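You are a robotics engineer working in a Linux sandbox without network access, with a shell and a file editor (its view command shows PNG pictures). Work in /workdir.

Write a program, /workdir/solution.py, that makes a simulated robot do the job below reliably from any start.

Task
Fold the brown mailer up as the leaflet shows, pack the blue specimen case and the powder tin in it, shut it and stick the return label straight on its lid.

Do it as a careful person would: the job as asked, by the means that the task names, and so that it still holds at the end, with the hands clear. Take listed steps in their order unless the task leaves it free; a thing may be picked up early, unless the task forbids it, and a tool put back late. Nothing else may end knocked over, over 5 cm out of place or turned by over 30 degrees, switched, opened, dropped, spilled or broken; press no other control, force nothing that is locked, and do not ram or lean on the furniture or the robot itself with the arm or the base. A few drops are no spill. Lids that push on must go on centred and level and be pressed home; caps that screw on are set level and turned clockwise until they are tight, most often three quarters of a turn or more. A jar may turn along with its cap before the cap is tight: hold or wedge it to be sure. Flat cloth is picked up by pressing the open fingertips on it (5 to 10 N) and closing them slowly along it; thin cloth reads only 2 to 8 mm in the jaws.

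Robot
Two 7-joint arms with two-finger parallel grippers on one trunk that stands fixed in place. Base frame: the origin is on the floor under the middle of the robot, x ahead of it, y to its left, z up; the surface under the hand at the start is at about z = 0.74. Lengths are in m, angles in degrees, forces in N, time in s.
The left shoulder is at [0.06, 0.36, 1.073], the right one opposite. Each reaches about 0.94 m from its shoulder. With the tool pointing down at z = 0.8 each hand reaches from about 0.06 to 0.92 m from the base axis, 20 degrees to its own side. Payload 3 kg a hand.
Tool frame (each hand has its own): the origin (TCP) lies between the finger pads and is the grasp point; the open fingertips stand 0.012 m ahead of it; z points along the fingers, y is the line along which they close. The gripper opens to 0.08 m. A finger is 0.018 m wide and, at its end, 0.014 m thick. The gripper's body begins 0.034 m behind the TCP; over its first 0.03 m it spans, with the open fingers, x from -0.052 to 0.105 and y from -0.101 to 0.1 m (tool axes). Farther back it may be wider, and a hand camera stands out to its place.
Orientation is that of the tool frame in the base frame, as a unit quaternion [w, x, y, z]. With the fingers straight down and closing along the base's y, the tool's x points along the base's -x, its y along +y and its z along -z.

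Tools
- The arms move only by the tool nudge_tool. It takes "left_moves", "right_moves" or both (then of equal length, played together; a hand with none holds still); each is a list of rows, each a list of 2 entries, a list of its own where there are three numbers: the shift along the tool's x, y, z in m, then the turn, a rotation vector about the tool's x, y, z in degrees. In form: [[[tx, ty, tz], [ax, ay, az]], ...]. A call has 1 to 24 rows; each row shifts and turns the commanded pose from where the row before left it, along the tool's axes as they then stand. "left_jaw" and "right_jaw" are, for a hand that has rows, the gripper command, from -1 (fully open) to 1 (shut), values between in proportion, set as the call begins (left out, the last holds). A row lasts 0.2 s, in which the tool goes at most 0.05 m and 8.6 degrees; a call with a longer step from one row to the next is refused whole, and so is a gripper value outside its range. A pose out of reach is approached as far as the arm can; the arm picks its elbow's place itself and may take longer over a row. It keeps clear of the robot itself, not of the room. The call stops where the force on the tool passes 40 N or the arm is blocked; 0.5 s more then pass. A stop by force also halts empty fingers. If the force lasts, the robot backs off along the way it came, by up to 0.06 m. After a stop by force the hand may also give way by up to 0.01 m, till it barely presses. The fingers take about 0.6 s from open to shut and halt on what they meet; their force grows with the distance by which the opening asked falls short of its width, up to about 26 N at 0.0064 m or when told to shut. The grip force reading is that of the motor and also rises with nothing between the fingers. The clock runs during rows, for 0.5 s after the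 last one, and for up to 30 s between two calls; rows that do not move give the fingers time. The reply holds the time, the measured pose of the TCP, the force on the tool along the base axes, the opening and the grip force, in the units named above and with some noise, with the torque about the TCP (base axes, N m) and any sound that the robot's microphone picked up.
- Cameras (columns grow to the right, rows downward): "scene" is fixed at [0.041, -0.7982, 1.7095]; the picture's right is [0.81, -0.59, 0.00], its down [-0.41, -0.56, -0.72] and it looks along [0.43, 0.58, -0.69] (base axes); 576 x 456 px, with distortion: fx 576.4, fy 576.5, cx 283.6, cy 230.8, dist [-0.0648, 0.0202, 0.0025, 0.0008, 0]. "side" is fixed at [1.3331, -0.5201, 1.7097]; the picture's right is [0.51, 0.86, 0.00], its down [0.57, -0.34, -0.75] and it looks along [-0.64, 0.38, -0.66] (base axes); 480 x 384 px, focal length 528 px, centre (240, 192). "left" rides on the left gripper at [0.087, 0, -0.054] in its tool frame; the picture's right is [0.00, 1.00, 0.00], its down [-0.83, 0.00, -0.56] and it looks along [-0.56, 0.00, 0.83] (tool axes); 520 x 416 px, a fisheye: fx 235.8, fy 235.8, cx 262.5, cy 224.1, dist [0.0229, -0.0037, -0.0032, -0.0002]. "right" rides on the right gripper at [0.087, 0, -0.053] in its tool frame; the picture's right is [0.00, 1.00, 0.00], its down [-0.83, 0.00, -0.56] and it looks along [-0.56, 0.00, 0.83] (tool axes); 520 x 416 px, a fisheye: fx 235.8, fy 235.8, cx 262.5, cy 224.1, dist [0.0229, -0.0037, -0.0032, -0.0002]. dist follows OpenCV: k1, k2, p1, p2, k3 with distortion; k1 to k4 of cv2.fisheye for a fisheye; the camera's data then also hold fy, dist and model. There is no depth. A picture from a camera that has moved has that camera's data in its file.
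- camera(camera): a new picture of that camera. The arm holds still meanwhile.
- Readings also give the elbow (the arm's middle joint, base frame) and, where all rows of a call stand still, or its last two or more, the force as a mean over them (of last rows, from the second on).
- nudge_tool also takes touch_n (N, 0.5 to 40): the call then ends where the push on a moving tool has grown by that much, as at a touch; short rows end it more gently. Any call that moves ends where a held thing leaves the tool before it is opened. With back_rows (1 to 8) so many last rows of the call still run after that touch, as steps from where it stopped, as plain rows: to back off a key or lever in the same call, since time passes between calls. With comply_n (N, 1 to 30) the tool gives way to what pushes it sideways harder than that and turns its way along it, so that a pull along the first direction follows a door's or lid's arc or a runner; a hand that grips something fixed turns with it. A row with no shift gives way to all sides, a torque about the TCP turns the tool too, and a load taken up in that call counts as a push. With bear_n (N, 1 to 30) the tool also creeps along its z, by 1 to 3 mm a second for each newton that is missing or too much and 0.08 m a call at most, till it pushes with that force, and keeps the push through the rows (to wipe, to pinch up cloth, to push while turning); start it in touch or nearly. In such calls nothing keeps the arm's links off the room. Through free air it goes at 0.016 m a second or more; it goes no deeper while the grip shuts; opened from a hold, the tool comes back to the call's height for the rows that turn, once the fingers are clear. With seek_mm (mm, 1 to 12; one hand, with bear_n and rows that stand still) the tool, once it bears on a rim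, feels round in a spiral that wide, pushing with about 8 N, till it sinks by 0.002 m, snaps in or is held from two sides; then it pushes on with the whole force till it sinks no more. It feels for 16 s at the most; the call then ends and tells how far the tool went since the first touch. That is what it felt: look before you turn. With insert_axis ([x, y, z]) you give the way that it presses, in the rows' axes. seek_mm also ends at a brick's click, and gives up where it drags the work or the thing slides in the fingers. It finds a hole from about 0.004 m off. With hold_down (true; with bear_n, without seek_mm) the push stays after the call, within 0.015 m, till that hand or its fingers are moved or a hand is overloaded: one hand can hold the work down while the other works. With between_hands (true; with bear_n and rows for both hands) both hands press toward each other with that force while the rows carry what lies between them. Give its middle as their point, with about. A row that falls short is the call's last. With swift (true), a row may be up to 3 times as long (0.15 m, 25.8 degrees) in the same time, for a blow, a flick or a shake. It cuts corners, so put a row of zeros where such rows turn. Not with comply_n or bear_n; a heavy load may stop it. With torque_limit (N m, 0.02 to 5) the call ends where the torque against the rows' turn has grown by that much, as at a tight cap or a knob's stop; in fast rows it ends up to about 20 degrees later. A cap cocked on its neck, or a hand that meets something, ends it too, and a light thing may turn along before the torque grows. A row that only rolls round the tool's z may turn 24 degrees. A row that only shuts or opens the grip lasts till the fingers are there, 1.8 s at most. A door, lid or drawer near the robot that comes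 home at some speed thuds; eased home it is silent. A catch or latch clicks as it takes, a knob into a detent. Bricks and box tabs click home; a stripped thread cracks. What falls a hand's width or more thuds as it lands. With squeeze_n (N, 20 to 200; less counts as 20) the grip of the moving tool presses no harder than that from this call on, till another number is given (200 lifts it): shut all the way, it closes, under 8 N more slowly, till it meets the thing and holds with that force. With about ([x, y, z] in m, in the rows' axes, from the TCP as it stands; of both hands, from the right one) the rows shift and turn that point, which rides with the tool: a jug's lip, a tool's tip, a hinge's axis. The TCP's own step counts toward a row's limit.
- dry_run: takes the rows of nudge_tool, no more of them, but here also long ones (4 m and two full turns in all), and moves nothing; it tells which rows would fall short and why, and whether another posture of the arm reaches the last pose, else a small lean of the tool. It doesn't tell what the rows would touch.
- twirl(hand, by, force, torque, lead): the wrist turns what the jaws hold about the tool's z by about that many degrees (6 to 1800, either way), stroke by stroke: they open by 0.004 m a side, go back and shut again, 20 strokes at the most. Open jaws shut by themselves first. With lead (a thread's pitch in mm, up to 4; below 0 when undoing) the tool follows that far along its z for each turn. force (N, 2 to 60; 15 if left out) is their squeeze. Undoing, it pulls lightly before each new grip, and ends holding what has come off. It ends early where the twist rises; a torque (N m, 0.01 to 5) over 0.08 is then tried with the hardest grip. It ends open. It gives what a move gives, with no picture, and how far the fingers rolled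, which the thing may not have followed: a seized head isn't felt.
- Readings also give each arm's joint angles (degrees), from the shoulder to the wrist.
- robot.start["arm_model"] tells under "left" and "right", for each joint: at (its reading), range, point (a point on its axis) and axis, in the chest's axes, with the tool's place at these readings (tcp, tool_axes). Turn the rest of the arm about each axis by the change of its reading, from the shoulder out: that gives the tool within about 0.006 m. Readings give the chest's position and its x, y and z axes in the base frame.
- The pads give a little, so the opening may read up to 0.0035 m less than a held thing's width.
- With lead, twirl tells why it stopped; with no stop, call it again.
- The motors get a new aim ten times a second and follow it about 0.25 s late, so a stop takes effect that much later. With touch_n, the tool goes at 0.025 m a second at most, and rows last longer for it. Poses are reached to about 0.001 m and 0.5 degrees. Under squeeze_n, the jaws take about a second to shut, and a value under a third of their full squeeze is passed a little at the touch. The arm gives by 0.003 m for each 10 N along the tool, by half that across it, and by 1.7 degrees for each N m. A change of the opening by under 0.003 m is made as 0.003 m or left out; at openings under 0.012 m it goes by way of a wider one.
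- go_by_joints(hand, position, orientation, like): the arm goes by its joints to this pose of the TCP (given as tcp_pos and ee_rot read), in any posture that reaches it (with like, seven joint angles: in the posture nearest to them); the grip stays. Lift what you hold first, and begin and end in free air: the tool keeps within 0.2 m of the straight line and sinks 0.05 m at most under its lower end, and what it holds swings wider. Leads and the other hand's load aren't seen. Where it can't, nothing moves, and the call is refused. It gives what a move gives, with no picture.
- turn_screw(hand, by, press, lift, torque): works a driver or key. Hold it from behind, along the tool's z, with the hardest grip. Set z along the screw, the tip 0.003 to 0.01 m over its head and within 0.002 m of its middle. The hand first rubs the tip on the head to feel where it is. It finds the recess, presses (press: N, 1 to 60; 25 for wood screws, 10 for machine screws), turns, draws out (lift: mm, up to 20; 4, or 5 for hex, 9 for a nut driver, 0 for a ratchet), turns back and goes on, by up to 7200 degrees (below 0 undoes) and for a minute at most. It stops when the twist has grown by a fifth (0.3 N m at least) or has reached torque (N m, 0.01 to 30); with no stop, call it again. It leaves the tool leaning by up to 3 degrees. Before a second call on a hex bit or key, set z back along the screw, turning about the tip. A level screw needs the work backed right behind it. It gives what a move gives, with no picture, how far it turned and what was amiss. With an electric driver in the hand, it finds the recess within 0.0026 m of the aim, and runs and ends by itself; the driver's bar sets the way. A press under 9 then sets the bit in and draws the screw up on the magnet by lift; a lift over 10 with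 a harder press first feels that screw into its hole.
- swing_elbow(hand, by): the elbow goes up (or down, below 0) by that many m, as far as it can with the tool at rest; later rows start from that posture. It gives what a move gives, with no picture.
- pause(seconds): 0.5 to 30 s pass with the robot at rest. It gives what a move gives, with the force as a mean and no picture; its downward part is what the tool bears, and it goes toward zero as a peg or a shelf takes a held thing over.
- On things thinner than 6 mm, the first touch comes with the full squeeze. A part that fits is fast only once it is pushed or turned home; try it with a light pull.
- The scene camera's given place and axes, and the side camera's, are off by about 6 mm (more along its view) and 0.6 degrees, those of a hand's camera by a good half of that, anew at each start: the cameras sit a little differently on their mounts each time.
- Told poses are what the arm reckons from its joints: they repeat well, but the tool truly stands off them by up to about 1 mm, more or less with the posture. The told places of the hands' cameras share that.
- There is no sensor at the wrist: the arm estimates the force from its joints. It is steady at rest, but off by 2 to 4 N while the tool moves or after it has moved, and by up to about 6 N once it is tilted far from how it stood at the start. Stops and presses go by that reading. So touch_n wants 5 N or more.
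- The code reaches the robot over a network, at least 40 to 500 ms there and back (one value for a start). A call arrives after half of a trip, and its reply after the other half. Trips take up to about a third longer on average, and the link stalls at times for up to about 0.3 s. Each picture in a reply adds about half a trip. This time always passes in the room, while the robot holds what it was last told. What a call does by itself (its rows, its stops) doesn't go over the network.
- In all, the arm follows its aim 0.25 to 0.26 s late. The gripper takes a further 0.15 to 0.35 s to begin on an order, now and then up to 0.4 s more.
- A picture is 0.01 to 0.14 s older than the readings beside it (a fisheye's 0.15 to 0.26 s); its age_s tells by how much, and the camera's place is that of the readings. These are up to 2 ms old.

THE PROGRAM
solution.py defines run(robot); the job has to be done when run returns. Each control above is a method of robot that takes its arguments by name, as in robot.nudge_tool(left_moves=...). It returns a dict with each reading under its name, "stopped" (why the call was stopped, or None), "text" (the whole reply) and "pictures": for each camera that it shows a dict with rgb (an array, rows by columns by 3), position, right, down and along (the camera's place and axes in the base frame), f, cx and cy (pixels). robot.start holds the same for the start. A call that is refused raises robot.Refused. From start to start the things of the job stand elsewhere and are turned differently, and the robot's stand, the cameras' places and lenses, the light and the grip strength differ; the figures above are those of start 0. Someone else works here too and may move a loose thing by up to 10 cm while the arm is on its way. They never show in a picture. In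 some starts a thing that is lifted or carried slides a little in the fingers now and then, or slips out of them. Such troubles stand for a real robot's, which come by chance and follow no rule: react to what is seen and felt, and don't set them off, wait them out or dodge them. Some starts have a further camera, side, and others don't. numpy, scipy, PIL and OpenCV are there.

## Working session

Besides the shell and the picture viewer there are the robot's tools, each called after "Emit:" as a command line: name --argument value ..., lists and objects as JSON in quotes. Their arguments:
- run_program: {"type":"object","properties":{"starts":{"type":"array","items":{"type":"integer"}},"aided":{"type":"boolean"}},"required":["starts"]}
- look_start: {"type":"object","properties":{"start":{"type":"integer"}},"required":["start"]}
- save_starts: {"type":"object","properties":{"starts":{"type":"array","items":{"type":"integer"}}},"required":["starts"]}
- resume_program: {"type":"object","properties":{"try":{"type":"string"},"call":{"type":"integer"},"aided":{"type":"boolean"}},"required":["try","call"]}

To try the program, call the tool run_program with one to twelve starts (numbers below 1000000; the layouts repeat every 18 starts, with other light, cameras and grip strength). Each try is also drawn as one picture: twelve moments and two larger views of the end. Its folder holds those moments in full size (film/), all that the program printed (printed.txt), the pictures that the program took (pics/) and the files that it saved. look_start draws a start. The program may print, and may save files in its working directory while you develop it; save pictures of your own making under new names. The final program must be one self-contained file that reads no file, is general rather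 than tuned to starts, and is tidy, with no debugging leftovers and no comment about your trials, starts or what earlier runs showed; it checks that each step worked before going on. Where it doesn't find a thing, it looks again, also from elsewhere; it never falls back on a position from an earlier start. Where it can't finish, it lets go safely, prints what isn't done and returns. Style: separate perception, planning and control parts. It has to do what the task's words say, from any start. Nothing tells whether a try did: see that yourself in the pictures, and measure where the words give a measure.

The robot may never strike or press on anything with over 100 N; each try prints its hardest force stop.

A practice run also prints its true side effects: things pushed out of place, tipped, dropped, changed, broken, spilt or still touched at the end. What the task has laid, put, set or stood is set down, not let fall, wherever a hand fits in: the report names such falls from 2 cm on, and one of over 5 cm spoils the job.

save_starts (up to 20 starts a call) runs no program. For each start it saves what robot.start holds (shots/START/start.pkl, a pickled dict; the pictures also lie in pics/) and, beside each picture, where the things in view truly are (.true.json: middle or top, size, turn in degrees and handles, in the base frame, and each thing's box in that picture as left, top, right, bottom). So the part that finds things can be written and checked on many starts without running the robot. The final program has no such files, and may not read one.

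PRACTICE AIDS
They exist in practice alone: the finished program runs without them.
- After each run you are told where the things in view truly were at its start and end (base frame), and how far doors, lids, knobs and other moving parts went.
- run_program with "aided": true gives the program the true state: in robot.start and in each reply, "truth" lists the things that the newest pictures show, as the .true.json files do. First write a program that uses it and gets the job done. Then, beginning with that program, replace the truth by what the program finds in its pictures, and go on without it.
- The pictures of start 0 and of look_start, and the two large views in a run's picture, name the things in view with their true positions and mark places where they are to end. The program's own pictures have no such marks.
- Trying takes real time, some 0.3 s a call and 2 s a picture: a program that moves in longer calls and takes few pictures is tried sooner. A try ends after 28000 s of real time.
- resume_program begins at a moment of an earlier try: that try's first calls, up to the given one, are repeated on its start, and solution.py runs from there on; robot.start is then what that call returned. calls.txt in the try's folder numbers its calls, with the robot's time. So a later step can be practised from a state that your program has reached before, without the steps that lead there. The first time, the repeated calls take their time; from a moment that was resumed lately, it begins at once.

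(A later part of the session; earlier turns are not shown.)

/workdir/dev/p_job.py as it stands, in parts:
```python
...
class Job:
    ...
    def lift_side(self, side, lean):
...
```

```bash
cd /workdir
cut -c1-170 runs/047_start3/log.txt | grep -v "^    J\|mounts" | sed -e 's/tilt //' | head -75
```

```text
== 0 survey
 SEEN 1 survey q=0.93 err -0.3 -0.6 -0.4 
survey   t42 c25 525 -52 -19.6 0  F [0 0 0] [0 0 2] w 80.1 80.1 z 179.5 180.4
== 1 take_front_wall
 SEEN 2 locate q=0.95 err -0.1 -0.7 -0.0 
drag     t63 c37 429 8 -2.3 0  F [ 0  0 -1] [1 0 1] w 80.1 80.1 z 108.0 180.3
 SEEN 3 locate q=0.92 err -1.4 -0.4 -0.7 
   * nudge right hand out of reach, approached as far as the arm can: row 2 (row 2: the arm would meet the robot's body; short by 0.011 m and 0.0 degrees)
grip     t93 c54 429 8 -2.0 3 fw=28 bw=3 F [0 1 5] [ 3 -2  2] w 79.7 3.2 z 3.4 21.4
placed   t95 c56 447 2 0.0 1 fw=32 F [0 0 0] [ 0 -1  0] w 80.1 2.9 z 107.7 20.3
== 2 back_wall
 SEEN 4 locate q=0.92 err -1.0 0.6 -0.3 fw=34/32
hold     t113 c67 447 2 0.0 2 fw=31 F [-3  2 10] [ 0 -2 -2] w 59.7 2.9 z 6.5 20.9
143      t123 c70 542 2 0.6 142 fw=-46 l=4 row=-3 F [3 1 9] [ 1 -1 14] w 59.8 2.9 z 6.6 99.6
80       t126 c71 493 2 0.7 81 fw=13 bw=81 F [2 0 9] [ 3 -2  8] w 59.8 2.9 z 6.5 134.0
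0        t132 c73 447 1 -0.0 2 fw=31 bw=66 F [ 0  0 -1] [-1 -2  3] w 60.0 2.9 z 180.9 21.3
== 3 front_wall
 SEEN 5 locate q=0.93 err -1.0 -0.1 -0.4 fw=33/32 bw=66/66 l=-2/-99
hold     t146 c83 447 0 -0.3 0 fw=34 F [-2  2 20] [ 0 -2  0] w 60.0 2.9 z 3.4 20.0
88       t149 c84 447 0 -0.0 0 fw=86 bw=66 F [-3  0 20] [ 0 -1  2] w 60.0 2.9 z 3.4 32.7
behind   t157 c87 448 0 -0.0 0 fw=42 bw=66 F [-2  2 20] [ 2 -1  1] w 60.0 0.0 z 3.4 23.0
143      t166 c90 452 0 1.0 0 fw=134 bw=66 F [ 0  0 19] [-2 -1  3] w 60.2 0.0 z 3.2 34.0
free     t173 c93 451 0 0.6 0  F [1 0 0] [0 1 1] w 60.0 0.0 z 180.0 179.4
== 4 hold_front(-1)
 SEEN 6 locate q=0.96 err 0.2 -0.5 -0.1 fw=73/-99 bw=67/-99 l=-2/0
holding  t186 c101 452 -3 0.0 0 fw=90 bw=66 F [ 1  0 -1] [ 0 -1 13] w 60.0 2.9 z 179.7 44.0
== 5 ears(1)
150      t200 c105 452 -4 0.3 0 lfe=150 fw=90 bw=66 F [2 1 0] [ 0 -2 13] w 80.1 2.9 z 47.2 44.0
110      t207 c107 452 -3 0.6 0 lfe=84 fw=90 lbe=103 bw=77 F [2 1 0] [ 0 -1 13] w 80.1 2.9 z 15.9 43.9
ears     t209 c108 452 -3 0.6 0 fw=90 lfe=84 bw=75 lbe=51 F [ 1  0 -1] [ 1 -2 12] w 80.1 2.9 z 85.4 43.9
== 6 tuck(1)
by       t216 c111 452 -3 0.6 0 fw=90 lbe=51 bw=75 F [1 0 1] [ 0 -2 13] w 80.1 2.9 z 61.8 43.9
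top      t222 c113 452 -4 0.3 0 lbe=156 fw=90 lfe=84 bw=68 F [0 2 1] [ 0 -2 13] w 79.9 2.9 z 24.5 43.9
tucked   t225 c114 452 -4 0.3 0 fw=90 lbe=88 lfe=84 F [0 1 0] [ 0 -2 13] w 80.1 2.9 z 99.9 43.9
== 7 let_go(-1)
== 8 hold_front(1)
 SEEN 7 locate q=0.94 err 0.5 0.3 0.4 fw=73/-99 bw=63/-99 l=-4/-0 lfe=86/84 lbe=87/88
holding  t244 c125 454 -2 0.0 0 lfe=84 fw=90 lbe=88 bw=62 F [-2  2 12] [1 0 2] w 2.9 39.9 z 44.6 180.2
== 9 ears(-1)
150      t259 c129 454 -2 0.3 0 rfe=152 lfe=84 fw=90 lbe=88 bw=62 F [ 0  1 11] [2 0 2] w 2.9 80.1 z 44.6 47.5
110      t266 c131 454 -2 -0.0 0 rfe=86 lfe=84 fw=90 rbe=108 lbe=88 bw=77 F [ 0  1 10] [ 4 -3 -1] w 2.9 80.1 z 44.5 15.7
ears     t268 c132 454 -2 -0.0 0 lfe=84 fw=90 lbe=88 rfe=86 bw=76 rbe=54 F [1 2 9] [2 0 1] w 2.9 79.9 z 44.5 85.6
== 10 tuck(-1)
by       t273 c135 454 -2 -0.0 0 lfe=84 fw=90 rbe=54 lbe=88 bw=76 F [ 1  0 10] [ 2 -1  1] w 2.9 79.9 z 44.5 61.5
top      t279 c137 455 -0 1.3 0 lfe=84 rbe=153 fw=90 rfe=86 lbe=88 bw=69 F [ 0  2 10] [ 0 -2  1] w 2.9 79.7 z 44.6 24.6
tucked   t282 c138 455 -1 1.0 0 lfe=84 fw=90 lbe=88 rbe=86 rfe=86 F [1 2 9] [ 1 -3  1] w 2.9 79.9 z 44.6 100.0
== 11 locate(-1)
 SEEN 8 locate q=0.88 err 0.6 -0.4 -0.8 fw=89/90 bw=63/62 l=-2/-0 lfe=87/84 lbe=91/88 rfe=84/86 rbe=87/-99
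== 12 lift_side(-1,8)
under    t303 c148 457 -2 0.7 22 lfe=84 fw=92 riw=5 lbe=88 rwt=6 row=9 bw=63 rfe=86 F [ 0  0 -1] [ 1  1 -1] w 2.9 80.1 z 80.2 38.5
68       t307 c150 455 -2 0.7 0 lfe=84 fw=81 riw=6 rwt=7 rfe=86 lbe=88 row=63 bw=63 F [3 1 8] [2 0 1] w 2.9 79.9 z 43.6 91.7
   * nudge stops so far: 1, the hardest at 40 N
   STOP stopped in row 6 (right hand): the force on the tool passed its limit at 40 N (the readings are from after the stop); the commanded pose is now the measured one

trouble  t309 c151 455 -2 0.6 0 lfe=84 fw=81 rfe=86 row=64 lbe=88 rbe=86 bw=63 F [2 2 0] [3 0 0] w 2.9 79.9 z 43.6 58.1
TROUBLE the right hand was stopped in row 6 (right hand): the force on the tool passed its limit at 40 N (the readings are from after the stop); the commanded pose is now
```

```bash
cd /workdir; ls runs/047_start3/film | tr '\n' ' '; tail -4 runs/047_start3/calls.txt | cut -c1-400; grep -A14 "def lift_side" dev_old5/p_job.py; grep -h -A7 "lift_side(-1" runs/047_start{2,1}/log.txt | cut -c1-150
```

```text
00_0s.png 01_17s.png 02_41s.png 03_67s.png 04_87s.png 05_106s.png 06_128s.png 07_155s.png 08_182s.png 09_229s.png 10_272s.png 11_309s.png 148 303.1 s nudge_tool
149 304.8 s nudge_tool
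150 306.9 s nudge_tool
151 308.6 s nudge_tool
    def lift_side(self, side, lean):
        box = self.box
        hand, holder = self.rig.hand[side], self.rig.hand[-side]
        axes = attitude(0, 45 * side, 90 * side)
        at = lambda v, z: box.pose(-36, v * side, z, axes, (9, -side * 47, TIP))
        held = holder.start
        hand.move(hand.raised(120), at(236, 110), at(236, 60), opening=80)
        holder.move(*[swung(box, held, HALF, a) for a in (6, 12, 18, 24)], speed=100)
        hand.move(at(236, 18), at(202, 18), at(196, 45), speed=120); self.mark('under')
        holder.move(*[swung(box, held, HALF, a) for a in (18, 12, 6, 0)], swung(box, held, -HALF, -lean), speed=80)
        arc = lambda radius, first, last: [at(SIDE + radius * cos(a) + 1.5 * sin(a), radius * sin(a)) for a in sweep(first, last, 10)]
        hand.move(*arc(112, 25, 50), *arc(106, 55, 68), speed=100); self.mark('68')
        hand.move(*arc(85, 66, 66), *arc(52, 64, 64), speed=100); self.mark('low')
        hand.move(*arc(52, 66, 89), speed=70); self.rig.wait(1.5); self.mark('up')
        hand.move(at(140, 40), at(200, 70), at(220, 130), speed=150); self.mark('back')
== 12 lift_side(-1,8)
   * nudge stops so far: 1, the hardest at 41 N
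   * go_by stops so far: 1, the hardest at 41 N
   * nudge stops so far: 1, the hardest at 41 N
   * nudge stops so far: 1, the hardest at 41 N
   * nudge stops so far: 1, the hardest at 41 N
under    t296 c147 455 59 0.3 tilt 23 lfe=83 fw=91 riw=5 lbe=84 rwt=6 row=9 bw=61 rfe=85 F [ 2  1 -1] [ 2 -3 -2] w 2.9 79.9 z 80.4 38.4
   * nudge stops so far: 1, the hardest at 41 N
--
== 12 lift_side(-1,8)
under    t284 c146 504 -53 4.5 tilt 21 lfe=81 fw=93 riw=9 rwt=9 row=5 bw=62 rfe=86 F [-1  6  1] [ 3 -3 -1] w 3.0 79.9 z 80.0 39.1
68       t288 c148 506 -54 6.8 tilt 0 lfe=81 fw=81 riw=6 rwt=8 rfe=86 row=62 bw=63 F [ 2  0 17] [ 0 -1  0] w 3.0 79.9 z 46.0 92.3
low      t290 c149 506 -54 6.8 tilt 0 lfe=81 fw=81 rfe=86 row=63 rbe=86 bw=63 F [ 2  1 17] [1 0 0] w 3.0 79.9 z 45.9 40.2
up       t293 c151 506 -54 6.8 tilt 0 lfe=81 rfe=89 fw=81 row=88 rbe=88 bw=63 F [ 2  1 17] [0 1 1] w 3.0 79.9 z 45.9 45.6
back     t297 c152 506 -54 7.0 tilt 0 lfe=81 fw=81 bw=63 rfe=86 F [ 2  0 17] [1 4 1] w 3.0 79.9 z 45.9 180.3
== 13 let_go(1)
== 14 hold_front(-1,0,35,50,2)
```

View /workdir/runs/047_start3/film.png

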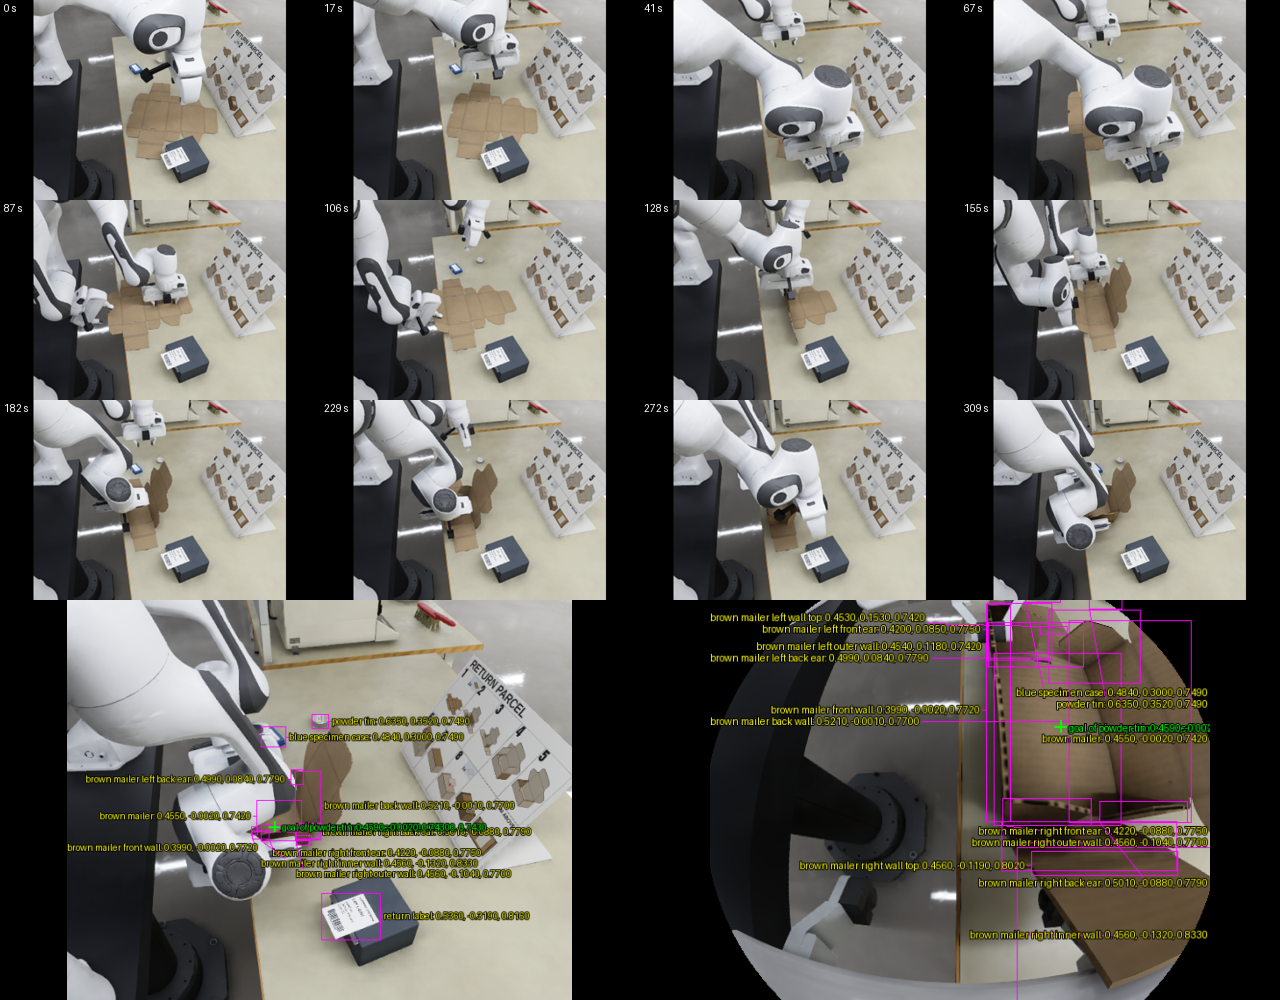

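```bash
cd /workdir; cat > lg.sh <<'EOF'
#!/bin/bash
# lg.sh RUN START FROMSTEP TOSTEP
awk -v a=$3 -v b=$4 '/^== /{on=($2>=a && $2<=b)} on' /workdir/runs/$1_start$2/log.txt | grep -v "stops so far\|mounts\|^$" | sed -e 's/tilt //' -e 's/ (the readings are.*//' -e 's/  */ /g' -e 's/hand out of reach, approached as far as the arm can//' | cut -c1-${5:-170}
EOF
chmod +x lg.sh; ./lg.sh 047 5 1 5 | grep -v "^ J"; echo; ./lg.sh 047 9 1 4| grep -v "^ J"
```

```text
== 1 take_front_wall
 SEEN 2 locate q=0.93 err -0.2 -0.0 0.1 
drag t58 c37 422 -60 -0.3 0 F [ 1 -2 0] [ 1 -2 -2] w 80.1 80.1 z 108.4 180.0
 SEEN 3 locate q=0.88 err -1.2 -0.1 0.1 
 * nudge right : row 2 (row 2: the arm would meet the robot's body; short by 0.015 m and 0.0 degrees)
grip t86 c53 424 -61 0.0 2 fw=30 F [ 0 -1 5] [ 4 -1 1] w 79.8 3.1 z 3.2 21.5
placed t89 c55 449 -52 0.0 1 fw=32 F [ 1 -1 -1] [ 1 -2 4] w 80.1 2.8 z 107.7 20.9
== 2 back_wall
 SEEN 4 locate q=0.91 err -1.1 1.1 -0.2 fw=33/32
hold t104 c66 449 -52 0.0 1 fw=32 F [-3 2 11] [ 1 -2 1] w 59.6 2.8 z 5.8 21.7
143 t114 c69 543 -52 0.3 141 fw=-46 low=-3 row=-3 bw=139 F [2 0 8] [ 1 -2 15] w 59.6 2.8 z 5.8 101.6
80 t117 c70 494 -52 -0.0 81 fw=13 bw=81 F [2 0 8] [ 2 -3 11] w 59.6 2.8 z 5.7 136.0
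0 t123 c72 449 -52 -0.3 1 fw=32 bw=66 F [ 1 -2 0] [ 0 -1 2] w 59.9 2.8 z 179.8 21.9
== 3 front_wall
 SEEN 5 locate q=0.93 err -0.9 0.3 -0.5 fw=33/33 bw=65/66 l=-1/-99
hold t136 c82 450 -53 -0.7 0 fw=34 F [-3 1 17] [ 2 -1 1] w 59.9 2.8 z 2.8 20.9
88 t138 c83 450 -54 -0.6 0 fw=86 bw=66 F [-3 1 18] [0 0 1] w 59.9 2.8 z 2.9 35.3
behind t145 c86 451 -54 -0.3 0 fw=41 bw=66 F [-2 0 17] [ 1 -2 -1] w 59.9 0.0 z 2.9 23.6
143 t154 c89 472 -51 5.2 0 fw=109 bw=66 F [ 4 -3 15] [-2 -2 1] w 59.6 0.0 z 2.9 33.3
free t161 c92 470 -51 4.9 0 F [ 0 -2 0] [ 2 -2 -1] w 59.9 0.0 z 180.0 180.1
== 4 hold_front(-1)
 SEEN 6 locate q=0.94 err 0.4 -1.3 0.2 fw=59/-99 bw=66/-99 l=-2/0
holding t173 c100 502 -24 20.0 9 fw=40 bw=66 F [ 0 -1 0] [ 1 -2 -1] w 59.9 0.0 z 180.5 39.7
== 5 ears(1)
150 t186 c104 502 -23 20.9 9 fw=40 bw=66 F [ 0 -1 1] [ 2 -2 -1] w 80.1 0.0 z 47.3 40.1
110 t193 c106 487 -72 20.2 0 fw=33 lfe=-3 bw=66 F [2 1 4] [ 2 0 -2] w 80.1 0.0 z 17.2 39.9
ears t195 c107 485 -73 19.2 0 fw=44 bw=66 F [-1 -2 1] [ 3 2 -2] w 80.1 0.0 z 84.7 39.9

== 1 take_front_wall
 SEEN 2 locate q=0.95 err -0.1 0.7 -0.5 
drag t60 c37 477 128 -6.5 0 F [-1 0 0] [ 1 0 -1] w 79.9 79.9 z 107.4 180.1
 SEEN 3 locate q=0.96 err -0.9 1.1 -0.6 
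grip t88 c52 479 128 -6.0 1 fw=31 F [-3 1 6] [2 1 2] w 79.9 2.9 z 3.2 21.5
placed t90 c54 471 115 0.0 1 fw=33 F [0 0 1] [0 0 2] w 79.9 2.9 z 107.4 20.5
== 2 back_wall
 SEEN 4 locate q=0.88 err -1.7 1.0 -0.3 fw=35/33
hold t107 c65 471 114 0.0 1 fw=32 F [-5 2 13] [1 1 2] w 59.8 2.9 z 6.0 21.1
143 t117 c68 565 115 0.3 141 fw=-46 low=-3 row=-3 bw=139 F [ 0 2 11] [ 2 -2 15] w 60.1 2.9 z 6.3 102.6
80 t120 c69 515 115 -0.0 80 fw=14 bw=80 F [-1 2 11] [ 3 -1 12] w 60.1 2.9 z 6.1 136.7
0 t126 c71 472 113 -0.6 0 fw=33 bw=66 F [-2 0 2] [1 0 3] w 60.1 2.9 z 180.6 20.9
== 3 front_wall
 SEEN 5 locate q=0.85 err -1.4 0.5 0.1 fw=35/33 bw=66/66 l=-1/-99
hold t140 c81 472 113 -0.6 0 fw=34 F [-5 2 20] [1 3 2] w 60.1 2.9 z 3.1 20.6
88 t143 c82 471 113 -0.7 0 fw=86 bw=66 F [-5 2 20] [0 3 3] w 60.1 2.9 z 3.1 35.8
 STOP stopped in row 1 (left hand): the force on the tool passed its limit at 40 N
behind t150 c85 475 113 -0.0 0 fw=41 bw=66 F [-1 1 2] [ 1 2 -1] w 60.1 0.0 z 3.3 23.7
143 t159 c88 494 116 4.9 0 fw=42 bw=66 F [-1 1 2] [1 1 1] w 60.1 0.0 z 3.3 33.0
free t165 c91 494 116 5.0 0 F [-1 0 0] [ 1 1 -1] w 60.1 0.0 z 185.5 180.4
== 4 hold_front(-1)
 SEEN 6 locate q=0.76 err -1.8 0.9 -0.5 fw=46/-99 bw=64/-99 l=1/0
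holding t177 c99 494 116 5.0 0 fw=39 bw=66 F [1 1 0] [-1 1 1] w 60.1 0.0 z 185.8 40.1
```

```bash
cd /workdir; ls; wc -l dev/*.py
```

```text
__pycache__
b.sh
dev
dev_old5
dev_old7
lg.sh
lt.sh
pics
runs
shots
solution.py
st
start0
v
    67 dev/aid.py
    10 dev/c1.py
    27 dev/c2.py
    47 dev/ctl0.py
    23 dev/e1.py
    44 dev/e2.py
    15 dev/e3.py
    35 dev/e4.py
    23 dev/e5.py
    27 dev/e6.py
    20 dev/e7.py
     9 dev/e8.py
     1 dev/exp.py
    46 dev/fk2.py
    49 dev/geo.py
    19 dev/k1.py
    16 dev/k10.py
    12 dev/k11.py
    12 dev/k12.py
     9 dev/k2.py
    25 dev/k3.py
    23 dev/k4.py
    16 dev/k5.py
    15 dev/k6.py
    22 dev/k7.py
    12 dev/k8.py
    16 dev/k9.py
    28 dev/kin.py
    89 dev/ks.py
    20 dev/lt.py
     8 dev/mont.py
    14 dev/mv.py
   189 dev/p_ctl.py
   130 dev/p_geo.py
   434 dev/p_job.py
   250 dev/p_see.py
    19 dev/pv.py
    12 dev/rf.py
   235 dev/sim.py
    34 dev/sph.py
    16 dev/t1.py
     9 dev/t2.py
    12 dev/t3.py
     8 dev/t4.py
    23 dev/x0.py
  2170 total
```

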